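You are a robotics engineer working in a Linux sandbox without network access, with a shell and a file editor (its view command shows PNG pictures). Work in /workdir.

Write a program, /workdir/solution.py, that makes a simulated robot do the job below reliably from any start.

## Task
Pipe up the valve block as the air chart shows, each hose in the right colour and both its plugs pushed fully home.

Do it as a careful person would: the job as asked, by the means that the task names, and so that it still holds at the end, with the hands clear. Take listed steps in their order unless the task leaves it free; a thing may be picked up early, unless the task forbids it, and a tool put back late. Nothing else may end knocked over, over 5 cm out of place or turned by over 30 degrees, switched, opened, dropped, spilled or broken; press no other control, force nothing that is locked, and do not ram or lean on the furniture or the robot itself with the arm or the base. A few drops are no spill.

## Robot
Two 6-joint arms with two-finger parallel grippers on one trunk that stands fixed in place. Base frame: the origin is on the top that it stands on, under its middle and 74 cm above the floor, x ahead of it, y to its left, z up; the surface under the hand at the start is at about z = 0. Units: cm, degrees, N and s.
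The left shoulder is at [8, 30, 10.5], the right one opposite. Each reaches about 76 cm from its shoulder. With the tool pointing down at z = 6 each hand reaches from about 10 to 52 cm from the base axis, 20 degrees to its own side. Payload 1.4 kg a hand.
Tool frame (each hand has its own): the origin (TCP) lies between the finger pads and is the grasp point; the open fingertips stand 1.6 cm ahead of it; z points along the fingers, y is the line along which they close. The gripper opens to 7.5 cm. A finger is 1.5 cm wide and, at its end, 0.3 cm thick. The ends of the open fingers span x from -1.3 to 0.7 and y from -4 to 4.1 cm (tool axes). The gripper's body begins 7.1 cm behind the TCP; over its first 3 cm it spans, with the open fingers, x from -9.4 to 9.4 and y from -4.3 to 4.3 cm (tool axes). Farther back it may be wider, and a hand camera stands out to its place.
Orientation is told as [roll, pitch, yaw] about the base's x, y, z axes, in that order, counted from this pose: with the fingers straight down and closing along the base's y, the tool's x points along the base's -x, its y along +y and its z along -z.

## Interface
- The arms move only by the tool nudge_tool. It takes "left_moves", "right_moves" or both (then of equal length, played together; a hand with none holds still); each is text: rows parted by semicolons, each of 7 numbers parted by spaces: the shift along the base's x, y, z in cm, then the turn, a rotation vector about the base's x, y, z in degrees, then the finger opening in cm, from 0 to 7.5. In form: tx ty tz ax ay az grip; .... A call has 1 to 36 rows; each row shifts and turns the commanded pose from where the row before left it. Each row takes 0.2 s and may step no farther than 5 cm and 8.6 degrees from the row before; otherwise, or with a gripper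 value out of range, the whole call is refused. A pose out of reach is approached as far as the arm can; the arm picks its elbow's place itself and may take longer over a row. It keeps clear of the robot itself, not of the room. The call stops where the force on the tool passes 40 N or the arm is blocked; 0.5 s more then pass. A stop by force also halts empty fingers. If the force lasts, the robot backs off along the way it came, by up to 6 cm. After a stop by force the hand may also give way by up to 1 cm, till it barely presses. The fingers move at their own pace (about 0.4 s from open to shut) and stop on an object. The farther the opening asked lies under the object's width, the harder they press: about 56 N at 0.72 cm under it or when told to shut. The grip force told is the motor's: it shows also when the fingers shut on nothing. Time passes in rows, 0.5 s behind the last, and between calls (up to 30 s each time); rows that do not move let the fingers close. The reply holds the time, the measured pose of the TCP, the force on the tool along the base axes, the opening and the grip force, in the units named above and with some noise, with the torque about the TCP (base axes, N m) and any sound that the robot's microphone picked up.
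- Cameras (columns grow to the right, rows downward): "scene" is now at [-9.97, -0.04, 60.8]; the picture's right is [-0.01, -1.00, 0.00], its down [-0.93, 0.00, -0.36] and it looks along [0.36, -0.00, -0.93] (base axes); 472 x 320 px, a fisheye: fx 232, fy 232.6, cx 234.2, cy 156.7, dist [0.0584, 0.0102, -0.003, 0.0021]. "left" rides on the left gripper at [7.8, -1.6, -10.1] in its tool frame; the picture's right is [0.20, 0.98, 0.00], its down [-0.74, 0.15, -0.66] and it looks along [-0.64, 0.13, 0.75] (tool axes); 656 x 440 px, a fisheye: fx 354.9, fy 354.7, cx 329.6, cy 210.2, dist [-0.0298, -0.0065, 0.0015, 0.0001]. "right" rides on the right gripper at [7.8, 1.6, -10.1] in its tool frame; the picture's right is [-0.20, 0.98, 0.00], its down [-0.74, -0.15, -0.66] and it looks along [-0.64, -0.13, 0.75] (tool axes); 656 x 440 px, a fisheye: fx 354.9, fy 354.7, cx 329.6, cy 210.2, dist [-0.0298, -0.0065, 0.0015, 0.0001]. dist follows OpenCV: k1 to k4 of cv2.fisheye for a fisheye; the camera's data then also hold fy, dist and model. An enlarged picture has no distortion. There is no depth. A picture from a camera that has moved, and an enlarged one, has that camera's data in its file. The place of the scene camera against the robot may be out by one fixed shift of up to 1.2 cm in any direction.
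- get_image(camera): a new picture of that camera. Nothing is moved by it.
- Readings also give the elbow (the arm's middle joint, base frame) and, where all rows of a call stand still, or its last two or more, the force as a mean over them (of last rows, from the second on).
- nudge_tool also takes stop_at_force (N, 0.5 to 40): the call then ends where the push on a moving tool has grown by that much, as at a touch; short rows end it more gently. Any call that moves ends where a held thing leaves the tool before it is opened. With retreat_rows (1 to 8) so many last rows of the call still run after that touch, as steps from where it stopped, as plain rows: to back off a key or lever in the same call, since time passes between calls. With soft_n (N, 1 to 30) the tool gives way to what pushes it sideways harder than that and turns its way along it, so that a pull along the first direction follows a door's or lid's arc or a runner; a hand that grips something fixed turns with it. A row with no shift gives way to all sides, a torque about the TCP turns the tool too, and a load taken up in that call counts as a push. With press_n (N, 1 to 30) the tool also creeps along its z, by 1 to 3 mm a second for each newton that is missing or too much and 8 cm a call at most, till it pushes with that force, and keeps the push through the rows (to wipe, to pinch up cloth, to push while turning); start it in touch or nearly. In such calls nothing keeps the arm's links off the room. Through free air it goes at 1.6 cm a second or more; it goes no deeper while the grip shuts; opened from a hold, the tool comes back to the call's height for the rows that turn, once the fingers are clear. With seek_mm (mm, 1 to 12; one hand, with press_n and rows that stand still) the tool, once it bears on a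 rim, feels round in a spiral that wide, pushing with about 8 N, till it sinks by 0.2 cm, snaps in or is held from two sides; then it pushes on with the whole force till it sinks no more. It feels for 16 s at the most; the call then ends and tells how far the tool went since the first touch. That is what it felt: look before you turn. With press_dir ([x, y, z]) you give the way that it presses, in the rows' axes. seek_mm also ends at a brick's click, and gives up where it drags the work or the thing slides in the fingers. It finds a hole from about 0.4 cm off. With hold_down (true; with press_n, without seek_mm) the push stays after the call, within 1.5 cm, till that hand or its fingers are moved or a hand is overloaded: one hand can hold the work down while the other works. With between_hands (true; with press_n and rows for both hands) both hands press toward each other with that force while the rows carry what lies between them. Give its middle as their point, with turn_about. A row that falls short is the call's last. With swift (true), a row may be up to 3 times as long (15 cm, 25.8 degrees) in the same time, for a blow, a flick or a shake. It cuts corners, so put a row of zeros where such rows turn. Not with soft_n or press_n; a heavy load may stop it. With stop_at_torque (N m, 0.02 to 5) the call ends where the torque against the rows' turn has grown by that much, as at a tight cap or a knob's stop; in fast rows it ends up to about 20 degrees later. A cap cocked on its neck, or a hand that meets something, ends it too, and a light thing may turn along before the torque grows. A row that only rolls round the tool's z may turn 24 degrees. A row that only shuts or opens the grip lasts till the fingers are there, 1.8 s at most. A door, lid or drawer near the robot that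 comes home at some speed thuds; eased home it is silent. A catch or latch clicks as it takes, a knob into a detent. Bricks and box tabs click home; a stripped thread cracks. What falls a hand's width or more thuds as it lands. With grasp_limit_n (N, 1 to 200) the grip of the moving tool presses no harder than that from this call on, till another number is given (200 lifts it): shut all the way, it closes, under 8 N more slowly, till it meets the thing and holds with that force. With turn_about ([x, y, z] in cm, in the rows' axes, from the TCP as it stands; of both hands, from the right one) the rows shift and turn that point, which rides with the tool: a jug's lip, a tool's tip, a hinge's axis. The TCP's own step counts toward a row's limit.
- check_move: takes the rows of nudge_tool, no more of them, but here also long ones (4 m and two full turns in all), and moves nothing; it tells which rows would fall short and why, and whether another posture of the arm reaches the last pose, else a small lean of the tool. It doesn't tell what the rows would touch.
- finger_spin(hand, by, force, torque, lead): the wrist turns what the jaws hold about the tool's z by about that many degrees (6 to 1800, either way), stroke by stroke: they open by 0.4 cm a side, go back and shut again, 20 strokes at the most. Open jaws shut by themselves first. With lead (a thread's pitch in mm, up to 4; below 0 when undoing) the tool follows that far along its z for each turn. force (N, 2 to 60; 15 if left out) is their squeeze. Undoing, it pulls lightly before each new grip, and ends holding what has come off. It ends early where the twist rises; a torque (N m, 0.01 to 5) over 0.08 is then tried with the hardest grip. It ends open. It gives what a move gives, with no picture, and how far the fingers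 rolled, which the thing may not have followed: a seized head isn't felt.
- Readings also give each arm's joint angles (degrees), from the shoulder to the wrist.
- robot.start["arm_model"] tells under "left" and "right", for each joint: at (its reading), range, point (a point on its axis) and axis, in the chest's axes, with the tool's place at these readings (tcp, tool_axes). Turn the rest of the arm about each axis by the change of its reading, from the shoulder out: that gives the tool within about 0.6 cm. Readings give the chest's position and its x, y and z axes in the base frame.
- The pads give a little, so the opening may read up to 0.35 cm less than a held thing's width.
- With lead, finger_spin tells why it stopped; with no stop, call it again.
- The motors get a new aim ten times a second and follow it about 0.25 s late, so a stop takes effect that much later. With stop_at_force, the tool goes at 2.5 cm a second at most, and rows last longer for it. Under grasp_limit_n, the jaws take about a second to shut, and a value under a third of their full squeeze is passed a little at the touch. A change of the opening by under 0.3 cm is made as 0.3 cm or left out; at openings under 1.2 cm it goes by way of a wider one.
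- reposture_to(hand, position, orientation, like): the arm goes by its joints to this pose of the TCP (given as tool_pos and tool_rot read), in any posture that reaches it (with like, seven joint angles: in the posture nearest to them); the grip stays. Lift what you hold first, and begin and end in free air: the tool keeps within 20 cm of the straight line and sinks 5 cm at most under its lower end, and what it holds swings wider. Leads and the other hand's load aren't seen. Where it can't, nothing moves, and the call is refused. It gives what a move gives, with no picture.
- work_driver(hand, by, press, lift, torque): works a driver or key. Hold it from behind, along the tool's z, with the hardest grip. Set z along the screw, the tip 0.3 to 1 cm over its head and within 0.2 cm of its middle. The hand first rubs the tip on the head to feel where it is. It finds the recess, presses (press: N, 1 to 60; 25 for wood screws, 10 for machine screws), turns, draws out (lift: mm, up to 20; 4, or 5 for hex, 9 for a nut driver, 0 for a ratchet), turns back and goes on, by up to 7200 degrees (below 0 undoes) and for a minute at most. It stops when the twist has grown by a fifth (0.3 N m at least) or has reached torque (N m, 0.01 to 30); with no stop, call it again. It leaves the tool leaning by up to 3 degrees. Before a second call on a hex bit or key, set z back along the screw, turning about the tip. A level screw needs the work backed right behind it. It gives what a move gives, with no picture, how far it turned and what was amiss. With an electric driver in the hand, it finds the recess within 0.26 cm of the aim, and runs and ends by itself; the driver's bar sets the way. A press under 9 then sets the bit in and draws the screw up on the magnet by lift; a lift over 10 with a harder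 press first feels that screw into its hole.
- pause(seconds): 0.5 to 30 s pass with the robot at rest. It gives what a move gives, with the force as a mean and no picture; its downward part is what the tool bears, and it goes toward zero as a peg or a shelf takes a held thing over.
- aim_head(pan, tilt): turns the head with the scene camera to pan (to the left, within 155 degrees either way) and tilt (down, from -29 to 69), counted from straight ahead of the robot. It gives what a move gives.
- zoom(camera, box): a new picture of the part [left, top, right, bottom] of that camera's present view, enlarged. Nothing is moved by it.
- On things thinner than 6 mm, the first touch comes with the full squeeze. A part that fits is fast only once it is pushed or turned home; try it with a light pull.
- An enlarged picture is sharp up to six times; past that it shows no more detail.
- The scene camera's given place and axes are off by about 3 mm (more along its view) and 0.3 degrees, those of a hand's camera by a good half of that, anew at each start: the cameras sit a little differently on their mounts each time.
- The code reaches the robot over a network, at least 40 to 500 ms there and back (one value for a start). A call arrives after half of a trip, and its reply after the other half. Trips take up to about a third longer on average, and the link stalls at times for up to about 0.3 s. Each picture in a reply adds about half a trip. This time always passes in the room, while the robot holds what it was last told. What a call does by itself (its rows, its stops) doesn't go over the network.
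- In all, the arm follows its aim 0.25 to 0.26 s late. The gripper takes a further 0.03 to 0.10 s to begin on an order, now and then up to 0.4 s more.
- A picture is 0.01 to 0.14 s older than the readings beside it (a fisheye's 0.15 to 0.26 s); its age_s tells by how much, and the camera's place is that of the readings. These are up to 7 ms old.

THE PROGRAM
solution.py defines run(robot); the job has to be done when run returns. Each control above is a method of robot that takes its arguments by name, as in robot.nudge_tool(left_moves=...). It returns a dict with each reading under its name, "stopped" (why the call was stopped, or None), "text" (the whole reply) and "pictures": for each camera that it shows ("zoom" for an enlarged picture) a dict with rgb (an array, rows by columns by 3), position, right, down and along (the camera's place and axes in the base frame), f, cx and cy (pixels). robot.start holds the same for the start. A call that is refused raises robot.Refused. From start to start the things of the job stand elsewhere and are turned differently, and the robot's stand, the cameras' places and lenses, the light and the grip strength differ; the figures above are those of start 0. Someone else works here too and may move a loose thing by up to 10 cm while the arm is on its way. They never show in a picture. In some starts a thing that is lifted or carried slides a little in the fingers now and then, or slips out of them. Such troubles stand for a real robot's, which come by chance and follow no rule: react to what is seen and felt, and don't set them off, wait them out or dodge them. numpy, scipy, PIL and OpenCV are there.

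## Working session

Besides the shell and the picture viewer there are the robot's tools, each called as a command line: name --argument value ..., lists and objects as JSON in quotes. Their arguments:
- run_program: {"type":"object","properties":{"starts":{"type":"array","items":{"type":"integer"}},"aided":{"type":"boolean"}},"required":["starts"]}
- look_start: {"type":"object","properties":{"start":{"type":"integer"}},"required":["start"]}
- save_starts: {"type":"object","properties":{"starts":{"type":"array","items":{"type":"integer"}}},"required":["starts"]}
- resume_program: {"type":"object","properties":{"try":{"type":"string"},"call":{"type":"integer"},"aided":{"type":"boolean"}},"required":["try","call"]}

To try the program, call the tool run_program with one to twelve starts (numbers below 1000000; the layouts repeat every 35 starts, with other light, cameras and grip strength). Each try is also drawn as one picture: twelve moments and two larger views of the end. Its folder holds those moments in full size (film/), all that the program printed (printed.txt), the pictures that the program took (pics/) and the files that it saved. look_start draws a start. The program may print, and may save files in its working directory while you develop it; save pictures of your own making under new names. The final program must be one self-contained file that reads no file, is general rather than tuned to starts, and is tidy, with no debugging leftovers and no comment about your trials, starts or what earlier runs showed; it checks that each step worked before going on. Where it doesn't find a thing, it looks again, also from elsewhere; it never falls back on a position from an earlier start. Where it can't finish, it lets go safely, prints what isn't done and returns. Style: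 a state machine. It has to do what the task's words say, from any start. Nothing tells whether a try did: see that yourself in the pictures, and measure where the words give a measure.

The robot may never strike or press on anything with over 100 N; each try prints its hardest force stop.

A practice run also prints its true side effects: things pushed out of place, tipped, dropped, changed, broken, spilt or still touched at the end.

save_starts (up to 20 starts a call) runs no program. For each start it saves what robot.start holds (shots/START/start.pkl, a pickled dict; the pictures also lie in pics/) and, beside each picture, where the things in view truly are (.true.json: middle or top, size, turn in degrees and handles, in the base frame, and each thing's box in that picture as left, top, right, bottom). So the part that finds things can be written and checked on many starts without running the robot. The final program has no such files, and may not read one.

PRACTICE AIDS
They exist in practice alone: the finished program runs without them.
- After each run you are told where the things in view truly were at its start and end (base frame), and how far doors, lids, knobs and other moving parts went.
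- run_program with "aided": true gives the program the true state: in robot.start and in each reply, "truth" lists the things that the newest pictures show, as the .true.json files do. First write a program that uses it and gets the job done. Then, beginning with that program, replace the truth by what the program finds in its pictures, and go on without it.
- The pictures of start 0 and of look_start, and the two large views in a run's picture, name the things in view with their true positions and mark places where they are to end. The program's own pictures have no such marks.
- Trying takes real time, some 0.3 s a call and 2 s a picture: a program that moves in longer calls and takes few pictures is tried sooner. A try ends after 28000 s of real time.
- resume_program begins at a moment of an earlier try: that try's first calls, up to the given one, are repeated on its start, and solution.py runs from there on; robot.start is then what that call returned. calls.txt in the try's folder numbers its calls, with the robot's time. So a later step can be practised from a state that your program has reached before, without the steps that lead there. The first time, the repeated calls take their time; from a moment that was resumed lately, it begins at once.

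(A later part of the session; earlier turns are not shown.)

```bash
cd /workdir/dev/src; cat p3* p4*
```

```text
# ---------------------------------------------------------------- plugs, close up

@dataclass(eq=False)
class Plug:
    colour: str
    middle: np.ndarray
    axis: np.ndarray
    score: float = 0.0
    port: int = None

    def at(self, back):
        """The point of its axis that lies so far behind the tip."""
        return self.middle + (PLUG_LENGTH / 2 - back) * self.axis

    def moved(self, pose):
        return Plug(self.colour, pose.place(self.middle), pose.rot @ self.axis, self.score)

    def same_as(self, other):
        if self.port is not None or other.port is not None:
            return self.port == other.port
        both_seen = self.score > 0 and other.score > 0
        return both_seen and np.linalg.norm(self.middle - other.middle) < 1.5 and self.axis @ other.axis > 0.9


BODY_EDGE, COLLAR_EDGE, ANY_EDGE = range(3)


def rim(back, radius, angles, outward, kind):
    return [(back, radius, angle, outward, kind) for angle in angles]


def flanks(backs, radius, kind):
    return [(back, radius, angle, 0, kind) for back in backs for angle in (-87, 87)]


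COLLAR_OUTLINE = (rim(COLLAR_FRONT, COLLAR_R, range(-80, 81, 10), 1, COLLAR_EDGE)
                  + rim(PLUG_LENGTH, COLLAR_R, range(95, 266, 10), -1, COLLAR_EDGE))
LOOSE_OUTLINE = np.array(COLLAR_OUTLINE + flanks(np.linspace(1.8, 3.7, 10), BODY_R, BODY_EDGE)
                         + rim(BODY_FRONT, BODY_R, range(-80, 81, 10), 1, BODY_EDGE)
                         + rim(0.12, STEM_R, range(-75, 76, 30), 1, ANY_EDGE)
                         + flanks((0.3, 0.6), STEM_R, ANY_EDGE))
HELD_OUTLINE = np.array(COLLAR_OUTLINE + rim(PLUG_LENGTH, COLLAR_R, range(-55, 56, 10), 1, COLLAR_EDGE))


class PlugFinder:
    """Fits the outline of a plug, seen from behind and above, to the edges in a picture."""

    def __init__(self, picture, colour, outline):
        self.picture, self.colour, self.outline = picture, colour, outline
        faint = (colour == "white") & (np.abs(outline[:, 2] - 180) < 60)
        self.kinds = np.where(faint, ANY_EDGE, outline[:, 4]).astype(int)
        self.random = np.random.default_rng(0)

    def layers(self, sigma):
        rgb = blur(self.picture.rgb, sigma)
        light = np.log(brightness(rgb) + 12)
        tint = (rgb[..., 2] - rgb[..., 0]) / (np.median(brightness(rgb)) * 0.4 + brightness(rgb) + 8)
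        collar = {"blue": tint, "orange": -tint, "white": 0.7 * light}[self.colour]
        return np.dstack([-light, 0.7 * collar, light]).astype(np.float32)

    def edges(self, middles, axes):
        """Points of the outline for many poses, and the outward normals there."""
        back, radius, angle, outward, _ = self.outline.T[..., None]
        eye = self.picture.pose.pos
        middles, axes = middles[:, None], axes[:, None]
        side = unit(np.cross(axes, eye - middles))
        radial = np.cos(np.radians(angle)) * np.cross(side, axes) + np.sin(np.radians(angle)) * side
        points = middles + (PLUG_LENGTH / 2 - back) * axes + radius * radial
        tangent = np.where(outward == 0, axes, np.cross(axes, radial))
        normals = unit(np.cross(tangent, points - eye))
        return points, normals * np.sign((normals * radial).sum(axis=-1, keepdims=True))

    def contrasts(self, layers, inner, outer):
        step = (lookup(layers, inner) - lookup(layers, outer))[..., np.arange(len(self.kinds)), self.kinds]
        step = np.where(self.kinds == ANY_EDGE, 0.7 * np.abs(step), step)
        return step / (np.abs(step) + 0.2)

    def straddle(self, middles, axes, gap):
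        points, normals = self.edges(middles, axes)
        return self.picture.pixels(points - gap * normals), self.picture.pixels(points + gap * normals)

    def search(self, guess, reach, turns):
        """The best pose on a grid of shifts across the view and turns about the vertical."""
        eye, gap = self.picture.pose, 0.12
        depth = eye.local(guess.middle)[2]
        scale = self.picture.focal[0] / depth
        layers = self.layers(0.05 * scale)
        shifts = sheet(np.zeros(3), AHEAD, LEFT, reach, reach, 0.1).reshape(-1, 3)
        shifts = shifts[np.linalg.norm(shifts, axis=1) <= reach]
        offsets = shifts[:, None, :2] * scale
        best = Plug(self.colour, guess.middle, guess.axis, -1.0)
        for turn in turns:
            axis = spin(UP * turn) @ guess.axis
            inner, outer = self.straddle(guess.middle[None], axis[None], gap)
            scores = self.contrasts(layers, inner + offsets, outer + offsets).mean(axis=1)
            if scores.max() > best.score:
                best = Plug(self.colour, guess.middle + eye.rot @ shifts[scores.argmax()], axis, scores.max())
        return best

    def refine(self, plug, depth_spread, turn_spread):
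        """Climbs to the best fit in all five freedoms, with ever finer edges."""
        ray = unit(plug.middle - self.picture.pose.pos)
        side = unit(np.cross(plug.axis, ray))
        frame = np.array([side, np.cross(ray, side), ray])
        scale = self.picture.focal[0] / np.linalg.norm(plug.middle - self.picture.pose.pos)

        def poses(v):
            axes = unit(plug.axis + v[:, 3:4] * side + v[:, 4:5] * np.cross(side, plug.axis))
            return plug.at(3.5) + v[:, :3] @ frame + (3.5 - PLUG_LENGTH / 2) * axes, axes

        mean = np.zeros(5)
        spread = np.diag([0.1, 0.1, depth_spread, np.radians(turn_spread), np.radians(turn_spread)]) ** 2
        for gap in (0.1, 0.06, 0.035, 0.025):
            layers = self.layers(max(0.4 * gap * scale, 1.0))
            for _ in range(4):
                trials = self.random.multivariate_normal(mean, spread, 160)
                scores = self.contrasts(layers, *self.straddle(*poses(trials), gap)).mean(axis=1)
                elite = trials[np.argsort(-scores)[:20]]
                spread = 0.4 * spread + 0.6 * (elite - mean).T @ (elite - mean) / len(elite)
                mean = elite.mean(axis=0)
        middles, axes = poses(mean[None])
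        score = self.contrasts(self.layers(0.02 * scale), *self.straddle(middles, axes, 0.05)).mean()
        return Plug(self.colour, middles[0], axes[0], float(score))


def sight_loose_plug(picture, guess, reach):
    finder = PlugFinder(picture, guess.colour, LOOSE_OUTLINE)
    return finder.refine(finder.search(guess, reach, range(-18, 19, 6)), 0.7, 6.0)


def sight_held_plug(picture, guess, hinge, spread):
    """The jaws leave a plug free to slide and to pitch about `hinge`: its collar shows where it
    is, and the edges of its nose how it is pitched."""
    collar = PlugFinder(picture, guess.colour, HELD_OUTLINE)
    plug = collar.refine(collar.search(guess, 1.1, [0]), 0.5, 0.0)
    between_jaws = np.arange(2.0, 63.0, 2.0) * np.sign((picture.pose.pos - plug.middle) @ hinge)
    pitches = np.arange(-16.0, 16.01, 0.1)
    level = unit(guess.axis - (guess.axis @ hinge) * hinge)
    axes = spin(pitches[:, None] * hinge) @ level
    pivot = (COLLAR_FRONT + PLUG_LENGTH) / 2
    middles = plug.at(pivot) + (pivot - PLUG_LENGTH / 2) * axes
    nose = np.array(rim(BODY_FRONT, BODY_R, between_jaws, 1, BODY_EDGE))
    points, _ = PlugFinder(picture, guess.colour, nose).edges(middles, axes)
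    strip = lookup(blur(picture.rgb, 1.0), picture.pixels(points))
    slope = np.gradient(ndimage.gaussian_filter(np.log(strip + 15), (1.5, 0.8, 0)), axis=0)
    edge = np.linalg.norm(slope - ndimage.median_filter(slope, (25, 1, 1)), axis=-1)
    edge[ndimage.maximum_filter(ring_blue(strip) + brass(strip), (15, 5)) > 0.6] = 0.0
    evidence = (edge / (edge + 0.02)).mean(axis=1)
    best = np.argmax(evidence - 0.02 * (pitches / spread) ** 2)
    sight_held_plug.debug = (pitches, evidence, best, nose)  # DEV
    plug = collar.refine(Plug(guess.colour, middles[best], axes[best]), 0.15, 0.0)
    return Plug(guess.colour, plug.middle, axes[best], plug.score)


def collar_colour(picture, plug):
    face = np.array(rim(PLUG_LENGTH, 0.42, range(0, 360, 10), 1, COLLAR_EDGE))
    points, _ = PlugFinder(picture, plug.colour, face).edges(plug.middle[None], plug.axis[None])
    return hose_colour(picture.colours(points))


def plug_in_port(jig, port, colour, depth):
    return Plug(colour, jig.place(port_point(port) + (depth - PLUG_LENGTH / 2) * AHEAD), jig.rot[:, 0], 1.0, port)


def seated_depth(picture, jig, port, colour):
    """How deep a plug sits in a fitting, from where its collar shows; None if there is none."""
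    home = plug_in_port(jig, port, colour, HOME_DEPTH)
    finder = PlugFinder(picture, colour, np.array(COLLAR_OUTLINE))
    shifts = sheet(-0.6 * AHEAD, LEFT, AHEAD, 0.3, 1.0, 0.02).reshape(-1, 3)
    middles = home.middle + shifts @ jig.rot.T
    edges = finder.straddle(middles, np.broadcast_to(home.axis, middles.shape), 0.12)
    scores = finder.contrasts(finder.layers(0.9), *edges).mean(axis=1)
    seated_depth.debug = scores.max()  # DEV
    return HOME_DEPTH + shifts[scores.argmax(), 0] if scores.max() > 0.41 else None


# ---------------------------------------------------------------- hoses on the table

MAP_STEP, MAP_Z = 0.1, 0.6
DARK = len(COLOURS)
TRACE_STEP = 0.6
SAG_LENGTH = 13.0


def disc(radius):
    return cv2.getStructuringElement(cv2.MORPH_ELLIPSE, (2 * round(radius / MAP_STEP) + 1,) * 2)


class TableMap:
    """Pictures laid flat on the table, as one layer for each hose colour and one for dark bodies."""

    def __init__(self, pictures, centre, half_x, half_y):
        self.eye = pictures[0].pose.pos
        self.points = sheet(np.array([*centre[:2], MAP_Z]), LEFT, AHEAD, half_y, half_x, MAP_STEP)
        rgb = blur(mosaic(pictures, self.points), 0.8)
        grey = brightness(rgb)
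        light = grey / (cv2.medianBlur(np.clip(grey, 0, 255).astype(np.uint8), 61) + 1.0)
        plain = ramp(np.ptp(rgb, axis=-1) / (rgb.max(axis=-1) + 12), 0.35, 0.15)
        blue = ramp((rgb[..., 2] - rgb[..., 0]) / (rgb[..., 2] + 12), 0.2, 0.45)
        ridge = cv2.morphologyEx(np.log(grey + 10), cv2.MORPH_TOPHAT, disc(0.7))
        self.totes = cv2.morphologyEx((blur(blue, 1.5) > 0.3).astype(np.uint8), cv2.MORPH_OPEN, disc(1.5))
        self.layers = np.dstack([blue, hose_orange(rgb), ramp(ridge, 0.08, 0.25) * ramp(light, 1.06, 1.22) * plain,
                                 ramp(light, 0.8, 0.55) * plain]).astype(np.float32)
        self.layers[cv2.dilate(self.totes | (grey < 1), disc(0.4)) > 0] = 0.0
        self.unclaimed = self.layers.copy()

    def cells(self, points):
        return (points - self.points[0, 0])[..., 1::-1] / MAP_STEP

    def blank(self, balls):
        """Wipes out what the robot covers; each ball is a middle and a radius."""
        for middle, radius in balls:
            radius *= self.eye[2] / (self.eye[2] - middle[2]) / MAP_STEP
            for layers in (self.layers, self.unclaimed):
                cv2.circle(layers, self.cells(self.flat(middle)).astype(int).tolist(), int(radius), (0, 0, 0, 0), -1)

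    def claim(self, hose):
        """Takes a finished hose out of the search for the others."""
        line = cv2.polylines(np.zeros_like(self.totes), [np.int32(self.cells(self.flat(hose.path)))], False, 1, 7)
        self.unclaimed[line > 0, COLOURS.index(hose.colour)] = 0.0

    def at(self, points, layers=None):
        return lookup(self.layers if layers is None else layers, self.cells(points))

    def flat(self, points):
        """Where points above the table show in the map."""
        return self.eye + (points - self.eye) * (self.eye[2] - MAP_Z) / (self.eye[2] - points[..., 2:])

    def raised(self, points, heights):
        return self.eye + (points - self.eye) * (self.eye[2] - heights[:, None]) / (self.eye[2] - MAP_Z)

    def offset_of(self, near, reach):
        """How far things in a smaller map seem moved against this one, and how well they agree."""
        half_x, half_y = np.array(near.layers.shape[:2]) // 2 * MAP_STEP + reach
        around = self.at(sheet(near.points.mean(axis=(0, 1)), LEFT, AHEAD, half_y, half_x, MAP_STEP))
        weights = np.array([1, 1, 1, 0.6], np.float32)
        scores = cv2.matchTemplate(blur(around * weights, 3.5) + 0.004, blur(near.layers * weights, 3.5),
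                                   cv2.TM_CCORR_NORMED)
        place, score = best_match(scores)
        shift = reach - place * MAP_STEP
        return shift[0] * LEFT + shift[1] * AHEAD, score


def find_loose_plugs(table, jig):
    """All that looks like a plug: a dark body with a collar and a hose of one colour behind it."""
    places = table.points[::2, ::2][blur(table.layers[..., DARK], 3.0)[::2, ::2] > 0.35]
    places = places[(jig.local(places)[:, 0] < 1.0) | (np.abs(jig.local(places)[:, 1] + 2.0) > 40.0)]
    if not len(places):
        return []
    axes = heading(np.arange(0.0, 360.0, 7.5))

    def sample(axis, backs, sides, layers=None):
        offsets = (2.8 - np.array(backs))[:, None, None] * axis + np.array(sides)[:, None] * np.cross(UP, axis)
        return table.at(places[:, None, None] + offsets, layers)

    scores = []
    for axis in axes:
        body = sample(axis, (1.8, 2.3, 2.8, 3.3, 3.8), (-0.45, 0, 0.45))
        body = (body[..., DARK] + 0.4 * body[..., :DARK].max(axis=-1)).mean(axis=(1, 2))
        beside = sample(axis, (1.0, 2.0, 2.8, 3.6), (-1.25, 1.25))[..., DARK].mean(axis=(1, 2))
        collar = sample(axis, (4.35,), (-0.4, 0, 0.4), table.unclaimed)[..., :DARK].mean(axis=(1, 2))
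        hose = sample(axis, (5.0, 5.6, 6.2, 6.8), (-0.15, 0.15), table.unclaimed)[..., :DARK].max(axis=2).mean(axis=1)
        scores.append((body * (1 - 0.6 * beside))[:, None] * np.sqrt(collar * hose))
    scores, plugs = np.array(scores), []
    while scores.max() > 0.3:
        turn, place, colour = np.unravel_index(scores.argmax(), scores.shape)
        middle = places[place] + (2.8 - PLUG_LENGTH / 2) * axes[turn]
        plugs.append(Plug(COLOURS[colour], np.append(middle[:2], BODY_R), axes[turn], scores.max()))
        distance = np.linalg.norm(places - places[place], axis=1)
        scores[np.ix_(axes @ axes[turn] > 0.7, distance < 1.3, [colour])] = 0.0
        scores[:, distance < 2.6] *= 1.0 - 0.5 * plugs[-1].score
    return plugs


class Trace:
    """A beam search along all ways that a hose may take from one of its plugs."""

    def __init__(self, table, plug):
        self.table, self.plug = table, plug
        self.own = blur(table.unclaimed[..., COLOURS.index(plug.colour)], 1.0) / 0.9
        self.evidence = np.clip(np.maximum(self.own, 0.45 * table.layers.max(axis=-1)), 0, 1)
        self.stages = []
        points, angles = table.flat(plug.at(PLUG_LENGTH))[None], np.array([bearing(-plug.axis)])
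        costs, turns = np.zeros(1), np.arange(-24.0, 24.1, 6.0)
        for _ in range(round((HOSE_LENGTH[plug.colour] + 9.0) / TRACE_STEP)):
            parents = np.repeat(np.arange(len(costs)), len(turns))
            angles = (angles[:, None] + turns).ravel()
            steps = TRACE_STEP * heading(angles)
            points = points[parents] + steps
            seen = (table.at(points, self.evidence) + table.at(points - steps / 2, self.evidence)) / 2
            costs = (costs[:, None] + (turns / 17.0) ** 2).ravel() + 1.5 * (1 - seen)
            order = np.argsort(costs)
            cells = np.rint(np.column_stack([points[order, :2] / 0.25, angles[order] / 6.0])) @ [1e7, 1e4, 1.0]
            keep = order[np.sort(np.unique(cells, return_index=True)[1])[:900]]
            points, angles, costs = points[keep], angles[keep], costs[keep]
            self.stages.append((points, angles, costs, parents[keep]))

    def path(self, stage, index):
        points = []
        for stage_points, _, _, parents in self.stages[stage::-1]:
            points.append(stage_points[index])
            index = parents[index]
        return np.array(points[::-1])

    def lifted(self, path, other):
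        """The path in space: a hose sags from a fitting down to the table."""
        along = TRACE_STEP * np.arange(1, len(path) + 1)
        heights = np.full(len(path), MAP_Z)
        for plug, distance in ((self.plug, along), (other, along[::-1])):
            if plug is not None and plug.port is not None:
                heights = np.maximum(heights, PORT_Z * np.cos(np.pi / 2 * np.minimum(distance / (SAG_LENGTH + 3.0), 1)))
        return self.table.raised(path, heights)

    def to(self, other):
        """The cost and the path of the best way to another plug."""
        end, angle = self.table.flat(other.at(PLUG_LENGTH)), bearing(other.axis)
        length = HOSE_LENGTH[other.colour] + 1.5 * sum(plug.port is not None for plug in (self.plug, other))
        totals = [costs + np.minimum(np.linalg.norm(points - end, axis=1) / 0.5, 20.0) ** 2
                  + (wrap(angles - angle) / 20.0) ** 2 + (((stage + 1) * TRACE_STEP - length) / 1.5) ** 2
                  for stage, (points, angles, costs, _) in enumerate(self.stages)]
        stage = int(np.argmin([total.min() for total in totals]))
        return totals[stage].min(), self.lifted(self.path(stage, totals[stage].argmin()), other)

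    def open_ended(self):
        """The hose as far as it can be seen."""
        path = self.path(round(HOSE_LENGTH[self.plug.colour] / TRACE_STEP), 0)
        gain = np.cumsum(np.minimum(self.table.at(path, self.own), 1.0) - 0.5)
        path = self.lifted(path[:max(gain.argmax(), 4) + 1], None)
        axis = heading(bearing(path[-1] - path[-4]))
        return Hose([self.plug, Plug(self.plug.colour, path[-1] + axis * PLUG_LENGTH / 2, axis)], path)


@dataclass
class Hose:
    """A hose from its first plug to its second. A plug that is hidden has no score.
    The verdict is 1 if the two surely belong together, -1 if surely not, else 0."""
    plugs: list
    path: np.ndarray
    verdict: int = 0

    @property
    def colour(self):
        return self.plugs[0].colour

    def loose(self):
        return [plug for plug in self.plugs if plug.port is None]

    def path_from(self, plug):
        return self.path if plug is self.plugs[0] else self.path[::-1]

    def same_as(self, other):
        return all(any(plug.same_as(twin) for twin in other.plugs) for plug in self.plugs)


def gaps(points, others):
    """How far each point is from the nearest of the others, as seen from above."""
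    return np.linalg.norm(points[:, None, :2] - others[:, :2], axis=-1).min(axis=1)


def groupings(items, count):
    """All ways to pick up to `count` pairs or single ones from a list."""
    if not items or not count:
        return [[]]
    first, rest = items[0], items[1:]
    ways = groupings(rest, count)
    for second in rest + [None]:
        ways += [[(first, second)] + way for way in groupings([item for item in rest if item != second], count - 1)]
    return ways


def find_hoses(table, plugs, count, earlier):
    """Joins the plugs of one colour into `count` hoses. Where plugs have not moved, the verdicts
    of the `earlier` look count too. Returns the hoses and all that were considered."""
    traces = [Trace(table, plug) for plug in plugs]
    hoses, costs = {}, {}
    for i, trace in enumerate(traces):
        hoses[i, None] = trace.open_ended()
        costs[i, None] = 70.0 - len(hoses[i, None].path) * TRACE_STEP / 2
        for j in range(i + 1, len(plugs)):
            costs[i, j], path = trace.to(plugs[j])
            hoses[i, j] = Hose([plugs[i], plugs[j]], path)
            costs[i, j] -= 8.0 * max((old.verdict for old in earlier if old.same_as(hoses[i, j])), default=0)

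    def cost(way):
        used = {index for pair in way for index in pair}
        unused = sum(200.0 if plug.port is not None else 25.0 * plug.score
                     for i, plug in enumerate(plugs) if i not in used)
        shared = sum((gaps(hoses[a].path, hoses[b].path) < 0.4).sum() for a, b in itertools.combinations(way, 2))
        return sum(costs[pair] for pair in way) + 66.0 * (count - len(way)) + unused + 0.8 * max(shared - 5, 0)

    ways = sorted(((cost(way), way) for way in groupings(list(range(len(plugs))), count)), key=lambda item: item[0])
    for pair, hose in hoses.items():
        lead = min(total for total, way in ways if pair not in way) - min(total for total, way in ways if pair in way)
        hose.verdict = int(np.sign(lead)) if abs(lead) > 6.0 else 0
    find_hoses.debug = [(round(float(total), 1), way) for total, way in ways[:3]], costs  # DEV
    return [hoses[pair] for pair in ways[0][1]], list(hoses.values())


def map_hoses(table, jig, lines, seated, earlier):
    """All hoses: first those with both plugs in their fittings, then the rest, colour by colour."""
    hoses, in_port = [], {plug.port: plug for plug in seated}
    for line in lines:
        if all(port in in_port for port in line.ports):
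            first, second = (in_port.pop(port) for port in line.ports)
            hoses.append(Hose([first, second], Trace(table, first).to(second)[1]))
            table.claim(hoses[-1])
    loose = [plug for plug in find_loose_plugs(table, jig)
             if all(np.linalg.norm(plug.middle - table.flat(seat.middle)) > 2.5 for seat in seated)]
    for colour in COLOURS:
        count = sum(line.colour == colour for line in lines) - sum(hose.colour == colour for hose in hoses)
        plugs = [plug for plug in [*in_port.values(), *loose] if plug.colour == colour][:2 * count + 2]
        if count:
            found, earlier[colour] = find_hoses(table, plugs, count, earlier[colour])
            hoses += found
    return hoses
```

```bash
cd /workdir/dev/src; cat p5* p6*
```

```text
# ---------------------------------------------------------------- planning

GRIP_BACK = 3.35
PAD = np.array([0.0, 0.0, 1.1])
FINGER_END = np.array([0.3, 0.0, 1.6])
OPENING = 2.8
STANDOFF = 3.5
LIFT = 7.0
LEAST_MARGIN = 3.0
GRIP_STYLES = [(turn, roll) for turn in (0, -15, 15) for roll in (0, -14, 14)]
LOOKOUTS = [np.array([x, y, z]) for x, y, z in (
    (0, 0, 5.0), (-2, 0, 5.0), (0, 0, 7.0), (2, 0, 5.0), (0, -2.5, 6.0), (0, 2.5, 6.0), (-4, 0, 5.0), (-3, 0, 7.0),
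    (0, 0, 9.0), (0, 0, 3.5), (-2.5, 0, 3.5))]
JIG_BOXES = [([-0.3, -41.0, -5.0], [30.0, 37.0, -3.7]), ([0.0, -37.0, -5.0], [30.0, 36.0, 4.6]),
             ([1.5, -41.0, -5.0], [30.0, 37.0, 6.9]), ([2.8, -41.0, -5.0], [30.0, 37.0, 8.6]),
             ([17.0, -26.0, -5.0], [30.0, 26.0, 35.0])]
ROBOT_COLUMNS = np.array([(0.0, 0.0, 5.3, 60.0)] + [
    (base[0], base[1] + aside, 3.7, top)
    for base in ARM_BASE.values() for aside, top in ((0, 16.0), (-6.5, 2.0), (6.5, 2.0))])


def hand_points(side):
    """The outline of the gripper with its camera and wrist, in the tool's frame."""
    fingers = [np.linspace([tip, sign * (OPENING / 2 + 0.3), 1.6], [root, sign * (OPENING / 2 + 2.0), -5.3], 6)
               for tip, root in ((0.7, 1.4), (-1.3, -9.4)) for sign in (-1, 1)]
    rail = itertools.product((1.4, -4.0, -9.4), (-4.3, 0.0, 4.3), (-7.1, -10.1))
    wrist = itertools.product((0.0, -8.8), (-4.0, 4.0), (-15.0, -22.0))
    camera = np.array([8.8, -1.8 * SIDES[side], -11.2]) + list(itertools.product((-2.0, 0.0, 2.0), repeat=3))
    return np.vstack([*fingers, list(rail), list(wrist), camera])


HAND = {side: hand_points(side) for side in SIDES}


def plug_grip(plug, turn=0.0, roll=0.0):
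    """The hand's pose that holds a plug by its body, with the camera over the hose."""
    pitch = np.clip(np.degrees(np.arcsin(plug.axis[2])), -7.0, 7.0)
    rot = tool_axes(bearing(plug.axis) + turn, LEAN + pitch, roll)
    return Pose(plug.at(GRIP_BACK) - rot @ PAD, rot)


def hose_grip(point, yaw, lean):
    """The hand's pose whose fingertips rest on the table on either side of a hose."""
    rot = tool_axes(yaw, lean)
    return Pose(np.append(point[:2], -0.45) - rot @ FINGER_END, rot)


def port_grip(jig, port, depth):
    return plug_grip(plug_in_port(jig, port, None, depth))


def polar_pose(side, radius, outward, height=TRAVEL_Z, lean=30.0):
    azimuth = SIDES[side] * outward
    return Pose(ARM_BASE[side] + radius * heading(azimuth) + height * UP, tool_axes(azimuth, lean))


def joined(side, poses):
    return [pose for start, goal in zip(poses, poses[1:]) for pose in swung(side, start, goal)]


def parking_poses(side):
    return [polar_pose(side, 30.0, 100.0), polar_pose(side, 39.0, 135.0)]


def way_to_park(side, start):
    yaw, lean, roll = tool_angles(start.rot)
    top = Pose(np.append(start.pos[:2], max(TRAVEL_Z, start.pos[2])), tool_axes(yaw, max(lean, 12.0), roll))
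    return straight(start, top) + joined(side, [top] + parking_poses(side))


def turning_pose(side, pose, radius=24.0):
    """A high pose in which the arm swings round its base to where it faces `pose`."""
    return polar_pose(side, radius, SIDES[side] * bearing(pose.place(WRIST) - ARM_BASE[side]), 17.0)


class Room:
    """What the hands must keep clear of, and the ways that do."""

    def __init__(self, jig, table, seated):
        self.jig = jig
        boxes = JIG_BOXES + [port_point(port) + [[-3.3, -0.7, -0.7], [0.0, 0.7, 0.7]] for port in seated]
        totes = jig.local(table.points[table.totes > 0])
        for sign in SIDES.values():
            tote = totes[sign * totes[:, 1] > 42.0]
            if len(tote):
                boxes.append(([*tote[:, :2].min(axis=0) - 0.8, -5.0], [70.0, tote[:, 1].max() + 0.8, 3.2]))
        self.lows, self.highs = np.array(boxes).swapaxes(0, 1)

    def clearance(self, side, pose):
        """The free space round a hand, less what its true pose may be off by."""
        points = pose.place(HAND[side])[:, None]
        local = self.jig.local(points)
        boxes = np.linalg.norm(np.maximum(np.maximum(self.lows - local, local - self.highs), 0.0), axis=-1)
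        columns = np.maximum(np.linalg.norm(points[..., :2] - ROBOT_COLUMNS[:, :2], axis=-1) - ROBOT_COLUMNS[:, 2],
                             points[..., 2] - ROBOT_COLUMNS[:, 3])
        slack = 0.2 + 0.07 * np.linalg.norm(HAND[side], axis=1)
        own = min((columns.min(axis=1) - slack).min(), np.linalg.norm((pose.pos - ARM_BASE[side])[:2]) - 14.3)
        return min((boxes.min(axis=1) - slack).min(), 3.0 * own)

    def awkwardness(self, side, pose):
        """From 0 for an easy pose to about 5 for a tight one; infinite if it cannot be taken."""
        clearance = self.clearance(side, pose)
        margin = min(joint_margin(side, pose), joint_margin(side, pose.shifted(4.0 * UP))) if clearance > 0 else 0.0
        if margin < LEAST_MARGIN:
            return np.inf
        return 2.0 * ramp(margin, 18.0, LEAST_MARGIN) + 2.5 * ramp(clearance, 1.5, 0.0)

    def passable(self, side, path, room, floor):
        return all(pose.pos[2] > floor and self.clearance(side, pose) > room and joint_margin(side, pose) > 1.5
                   for pose in path)

    def way_in(self, side, grip):
        """Poses that lead from the turning pose to a lookout over `grip`, or None."""
        for offset in LOOKOUTS:
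            lookout = grip.shifted(offset)
            if not self.passable(side, [lookout], 1.8, 0.0):
                continue
            for rise, radius in itertools.product((4.0, 2.0, 0.0), (24.0, 30.0, 19.0)):
                above = lookout.shifted(rise * UP)
                turning = turning_pose(side, above, radius)
                path = [turning] + swung(side, turning, above) + [lookout]
                if self.passable(side, path, 1.6, lookout.pos[2] - 0.5):
                    return path
        return None

    def way_out(self, side, start):
        """Poses that lead from `start` up to a turning pose."""
        lifted = start.shifted(2.0 * UP)
        way = self.way_in(side, start)
        if way is None:
            top = lifted if joint_margin(side, lifted) > 1.5 else start
            return [top] + swung(side, top, turning_pose(side, top))
        return [start.toward(way[-1], 0.2).toward(lifted, 0.7)] + way[::-1]

    def way_across(self, side, start, goal):
        """Poses that lift something from `start`, carry it over and lower it to `goal`, or None."""
        for height, back in itertools.product((LIFT + 1.5, LIFT - 0.5), (0.0, 3.0, 6.0)):
            first, last = (Pose(np.append(pose.pos[:2], height), pose.rot) for pose in (start, goal))
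            via = first.shifted(-back * AHEAD)
            for across in (straight(via, last), swung(side, via, last)):
                if self.passable(side, [first, via], 0.0, 0.0) and self.passable(side, across[1:], 0.7, 6.0):
                    return [first, via] + across + [goal]
        return None


@dataclass
class Move:
    """One trip of a hand: it fits a plug, pushes home a half-fitted one, or only shifts a hose."""
    kind: str
    cost: float
    side: str
    plug: Plug
    grip: Pose
    goal: Pose = None
    port: int = None
    style: tuple = (0.0, 0.0)
    way_in: list = None
    way_across: list = None


def elbow_room(clutter, points):
    """The free space round some points; what hangs above the table takes more of it."""
    return (gaps(clutter, points) - 0.4 * (clutter[:, 2] - MAP_Z)).min()


def body_of(plug):
    return plug.at(np.array([[1.6], [2.6], [3.6], [4.4]]))


def crowding(clutter, plug):
    return 9.0 * ramp(elbow_room(clutter, body_of(plug)), 2.1, 0.9)


def loop_of(jig, line):
    """Roughly where the hose of a line will lie once it is fitted."""
    first, last = PORT_Y[list(line.ports)]
    depth = np.sqrt(max(2 * (HOSE_LENGTH[line.colour] / np.pi) ** 2 - (first - last) ** 2 / 4, 25.0))
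    angles = np.linspace(0.0, np.pi, 60)
    return jig.place(np.column_stack([HOME_DEPTH - PLUG_LENGTH - depth * np.sin(angles),
                                      last + (first - last) * np.cos(angles / 2) ** 2,
                                      (MAP_Z - PORT_Z) * np.sin(angles)]))


class Planner:
    """Chooses the next move: one hose at a time, and first those that others would cover."""

    def __init__(self, room, lines, hoses, failures, fruitless):
        self.room, self.lines, self.hoses, self.failures, self.fruitless = room, lines, hoses, failures, fruitless
        self.port_costs = {(side, port): room.awkwardness(side, port_grip(room.jig, port, -STANDOFF))
                           + ramp(joint_margin(side, port_grip(room.jig, port, HOME_DEPTH)), 25.0, 10.0) * 3.0
                           for side in SIDES for port in range(len(PORT_Y))}

    def next_move(self):
        """An easy fit if there is one, else a shift that makes it easy, else any fit."""
        shift_cost, options = 5.5 + self.fruitless, []
        for hose, plug, port, bias in self.wanted():
            fits = list(self.fits(hose, plug, port))
            easy = [move for move in fits if move.cost < shift_cost]
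            options += [(bias + min((move.cost for move in easy), default=0.0), easy),
                        (bias + shift_cost, self.shifts(hose, plug, port)), (bias + shift_cost + 20.0, fits)]
        options.sort(key=lambda option: option[0])
        return next(filter(None, (self.first_passable(moves) for _, moves in options)), None)

    def first_passable(self, moves):
        for move in sorted(moves, key=lambda move: move.cost)[:15]:
            move.way_across = move.way_across or self.room.way_across(move.side, move.grip, move.goal)
            move.way_in = move.way_across and self.room.way_in(move.side, move.grip)
            if move.way_in:
                return move
        return None

    def wanted(self):
        """The plugs that may be fitted next: each with its hose, its fitting and a bias."""
        taken = {plug.port for hose in self.hoses for plug in hose.plugs}
        begun = {hose.colour for hose in self.hoses if len(hose.loose()) == 1}
        for hose, line in itertools.product(self.hoses, self.lines):
            ports = [port for port in line.ports if port not in taken]
            if line.colour != hose.colour or len(ports) != len(hose.loose()):
                continue
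            if len(ports) == 1 and any(plug.port in line.ports for plug in hose.plugs):
                yield hose, hose.loose()[0], ports[0], 5.0 * self.fruitless - 40.0
            elif len(ports) == 2 and hose.colour not in begun:
                loop = loop_of(self.room.jig, line)
                buried = sum(ramp(elbow_room(loop, body_of(plug)), 3.2, 1.0)
                             for other in self.hoses if other is not hose for plug in other.loose())
                bias = 3.0 * buried + 2.5 * ramp(hose.path[:, 0].mean(), 34.0, 14.0)
                for plug, port in zip(sorted(hose.plugs, key=lambda plug: -plug.middle[1]), ports):
                    yield hose, plug, port, bias

    def clutter(self, hose, plug=None):
        """Points of all that lies about, but for a hose, or for a plug and the hose just behind it."""
        points = [other.path for other in self.hoses if other is not hose] + [
            other.at(np.arange(0.0, PLUG_LENGTH, 0.5)[:, None])
            for each in self.hoses for other in each.plugs if other is not plug]
        return np.vstack(points + ([hose.path_from(plug)[14:]] if plug else []))

    def setback(self, kind, side, place, port=None):
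        """The cost of trying again what has failed before at this place or fitting."""
        return sum((2.0 + 2.5 * (move.side == side)) * (np.linalg.norm(move.grip.pos - place) < 3.0)
                   + (port is not None and (move.side, move.port) == (side, port))
                   for move in self.failures if move.kind == kind)

    def fits(self, hose, plug, port):
        """Moves that fit a plug; none if it is hidden, or if it might be the end of another hose."""
        open_lines = (sum(line.colour == hose.colour for line in self.lines)
                      - sum(other.colour == hose.colour and not other.loose() for other in self.hoses))
        if not plug.score or (len(hose.loose()) == 1 and open_lines > 1 and hose.verdict < 1):
            return
        common = crowding(self.clutter(hose, plug), plug) + 0.01 * abs(PORT_Y[port]) + 2.0 * ramp(plug.score, 0.7, 0.3)
        for side, style in itertools.product(SIDES, GRIP_STYLES):
            grip = plug_grip(plug, *style)
            cost = (common + np.abs(style).sum() / 15.0 + self.setback("fit", side, grip.pos, port)
                    + self.room.awkwardness(side, grip) + self.port_costs[side, port])
            if np.isfinite(cost):
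                yield Move("fit", cost, side, plug, grip, port_grip(self.room.jig, port, -STANDOFF), port, style)

    def push_for(self, plug):
        grip, standoff = plug_grip(plug), port_grip(self.room.jig, plug.port, -STANDOFF)
        costs = {side: self.port_costs[side, plug.port] + self.setback("push", side, grip.pos) for side in SIDES}
        return self.first_passable(Move("push", cost, side, plug, grip, port=plug.port, way_across=[standoff])
                                   for side, cost in costs.items() if np.isfinite(cost))

    def resting_places(self, hose, plug, port):
        """Motions that would lay a plug where it is easy to take, each with its cost, best first.
        The longer nothing has been fitted, the more the choice is varied."""
        whims = np.random.default_rng(self.fruitless)
        path, clutter = hose.path_from(plug), self.clutter(hose, plug)
        tied = len(hose.loose()) == 1
        anchor = path[max(len(path) - round(SAG_LENGTH / TRACE_STEP), 0)] if tied else path[-1]
        places = []
        for x, y, extra in itertools.product(np.arange(12.0, 29.0, 3.0), np.arange(-24.0, 25.0, 4.0), (0, -25, 25)):
            middle = np.array([x, plug.middle[1] + y, BODY_R])
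            turn = spin(UP * (wrap(bearing(middle - anchor) - bearing(plug.middle - anchor)) + extra))
            motion = Pose(middle - turn @ plug.middle, turn)
            laid, distance = plug.moved(motion), np.linalg.norm(middle - plug.middle)
            taut = np.linalg.norm(laid.at(PLUG_LENGTH) - path[-1]) > 0.92 * HOSE_LENGTH[plug.colour]
            if distance < 4.0 or (tied and taut):
                continue
            ease = min(np.mean([self.room.awkwardness(side, plug_grip(laid).shifted(slip * AHEAD)) for slip in (-2, 2)])
                       + self.port_costs[side, port] for side in SIDES)
            push = max(np.linalg.norm(plug.middle - anchor) - np.linalg.norm(middle - anchor), 0.0)
            crowded = np.mean([crowding(clutter + slip * AHEAD, laid) for slip in (-1.5, 0.0, 1.5)])
            whim = whims.uniform(0.0, np.clip(self.fruitless - 1, 0, 6))
            places.append((ease + crowded + whim + 0.06 * distance + 0.1 * push + abs(extra) / 30.0, motion))
        return [place for place in sorted(places, key=lambda place: place[0])[:15] if np.isfinite(place[0])]

    def shifts(self, hose, plug, port):
        """Moves that take a hose behind its plug and lay the plug somewhere else."""
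        path, clutter, places = hose.path_from(plug), self.clutter(hose), self.resting_places(hose, plug, port)
        for index, side, flip, lean in itertools.product(range(4, min(len(path) - 2, 44), 2), SIDES, (0, 180), (8, 25)):
            if path[index, 2] > 1.5:
                continue
            grip = hose_grip(path[index], bearing(path[index - 2] - path[index + 2]) + flip, lean)
            cost = (self.room.awkwardness(side, grip) + 0.15 * index + self.setback("shift", side, grip.pos)
                    + 9.0 * ramp(elbow_room(clutter, path[index][None]), 2.4, 1.0))
            tether = (len(path) - index) * TRACE_STEP - 1.5 if len(hose.loose()) == 1 else np.inf
            for ease, motion in places if np.isfinite(cost) else []:
                goal = (motion @ grip).shifted(0.9 * UP)
                total = cost + ease + 0.5 * self.room.awkwardness(side, goal)
                if np.isfinite(total) and np.linalg.norm(goal.pos - path[-1]) < tether:
                    yield Move("shift", total, side, plug, grip, goal)
                    break

# ---------------------------------------------------------------- the robot

HARDEST_PUSH = 30.0


class Snag(Exception):
    """A step did not work out; the job backs off and plans again."""


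class Rig:
    """The robot's controls in terms of poses."""

    def __init__(self, robot):
        self.robot = robot
        self.take(robot.start)
        self.grip = {side: 7.5 for side in SIDES}
        self.lens = {name: Picture(data) for name, data in robot.start["pictures"].items()}
        self.mount = {side: self.pose[side].inverse() @ self.lens[side].pose for side in SIDES}
        self.head_aim, self.head_shift = None, np.zeros(3)

    def take(self, reading):
        self.reading = reading
        self.pose = {side: Pose(np.array(reading[side + "_tool_pos"], float), Rotation.from_euler(
            "xyz", reading[side + "_tool_rot"], degrees=True).as_matrix() @ TOOL_DOWN) for side in SIDES}

    def width(self, side):
        return self.reading[side + "_grip_width"]

    def outline(self):
        """Balls that fill the lower parts of both arms."""
        balls = []
        for side, base in ARM_BASE.items():
            shoulder = base + SHOULDER[1] * UP
            balls += [(middle, 3.6) for middle in np.linspace(base, shoulder, 6)]
            balls += [(middle, 2.9) for middle in np.linspace(shoulder, self.reading[side + "_elbow"], 14)]
        return balls

    def aim_head(self, pan, tilt):
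        if self.head_aim == (pan, tilt):
            return
        self.head_aim = (pan, tilt)
        self.robot.aim_head(pan=pan, tilt=tilt)
        self.take(self.robot.pause(seconds=0.5))
        self.lens["scene"] = Picture(self.robot.get_image(camera="scene")["pictures"]["scene"])

    def hand_picture(self, side, around=None):
        """A picture from a hand camera, enlarged on points in the tool's frame if given."""
        if around is None:
            picture = self.lens[side] = Picture(self.robot.get_image(camera=side)["pictures"][side])
        else:
            picture = self.zoom(side, self.lens[side].pixels(around, self.mount[side]))
        self.pose[side] = picture.pose @ self.mount[side].inverse()
        return picture

    def head_picture(self, around):
        picture = self.zoom("scene", self.lens["scene"].pixels(around - self.head_shift))
        picture.pose = picture.pose.shifted(self.head_shift)
        return picture

    def zoom(self, camera, pixels):
        lens = self.lens[camera]
        pixels = pixels.reshape(-1, 2)
        low = np.clip(pixels.min(axis=0), 0, lens.size - 20)
        high = np.clip(pixels.max(axis=0), low + 16, lens.size - 1)
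        reply = self.robot.zoom(camera=camera, box=[int(v) for v in (*low, *high)])
        return Picture(reply["pictures"]["zoom"], lens.gains)

    @staticmethod
    def steps(last, path, stride):
        """Rows of shift and turn that lead from a pose through a list of others."""
        rows = []
        for pose in path:
            shift, turn = pose.pos - last.pos, spin_of(pose.rot @ last.rot.T)
            count = int(np.ceil(max(np.linalg.norm(shift) / stride, np.linalg.norm(turn) / 8.0, 0.5)))
            rows += [np.concatenate([shift, turn]) / count] * count
            last = pose
        return rows

    def play(self, rows, **options):
        """Plays rows for one or both hands; returns why the robot stopped, if it did."""
        length = max(len(r) for r in rows.values())
        for first in range(0, length, 36):
            for side, moves in rows.items():
                moves = (moves + [np.zeros(6)] * length)[first:min(first + 36, length)]
                options[side + "_moves"] = "; ".join(
                    " ".join(f"{v:.3f}" for v in (*move, self.grip[side])) for move in moves)
            self.take(self.robot.nudge_tool(**options))
            if self.reading["stopped"] or "out of reach" in self.reading["text"]:
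                return self.reading["stopped"] or "a pose is out of reach"
        return None

    def follow(self, paths, stride=4.0, rest=1, **options):
        """Leads hands through lists of poses; raises Snag if the move is cut short."""
        rows = {side: self.steps(self.pose[side], path, stride) + [np.zeros(6)] * rest for side, path in paths.items()}
        stopped = self.play(rows, **options)
        if stopped:
            raise Snag(stopped)
        for side, path in paths.items():
            error = path[-1].inverse() @ self.pose[side]
            if np.linalg.norm(error.pos) > 2.5 or np.linalg.norm(spin_of(error.rot)) > 8.0:
                raise Snag("the hand did not arrive")

    def feel(self, side, path, stride):
        """Leads a hand slowly through a list of poses until it touches something."""
        self.play({side: self.steps(self.pose[side], path, stride)}, stop_at_force=5)

    def set_grip(self, side, opening):
        self.grip[side] = opening
        self.play({side: [np.zeros(6)] * 2})


class Thrust:
    """A straight push or pull on the held plug that allows for the give of the joints."""

    def __init__(self, rig, side, tip, direction):
        self.rig, self.side, self.tip, self.direction = rig, side, tip, direction
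        self.start = self.aim = rig.pose[side]
        self.force = 0.0
        self.snapped = False

    def travel(self):
        return (self.rig.pose[self.side].place(self.tip) - self.start.place(self.tip)) @ self.direction

    def bear(self, force, lead):
        """Asks for `force`, a little ahead of where the tip is; False if it must not be raised further."""
        rig, side = self.rig, self.side
        pose = self.start.shifted((self.travel() + lead) * self.direction)
        aim = strained(side, pose, pose.place(self.tip), force * self.direction)
        stopped = rig.play({side: rig.steps(self.aim, [aim], 0.6) + [np.zeros(6)] * 2})
        self.snapped |= "snap" in rig.reading["text"]
        note("   bear", force, "travel", self.travel())  # DEV
        felt = -np.dot(rig.reading[side + "_contact_force"], self.direction)
        lost = stopped or (force > 13.0 and felt < 4.0)
        self.aim, self.force = (rig.pose[side], 0.0) if lost else (aim, force)
        return not lost and felt < HARDEST_PUSH

    def rise(self, *forces):
        """Bears with each force in turn, until a snap is heard."""
        return all(self.bear(force, 0.1) for force in forces if not self.snapped)

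    def relax(self):
        if self.force:
            self.bear(0.0, -0.015 * self.force)
```

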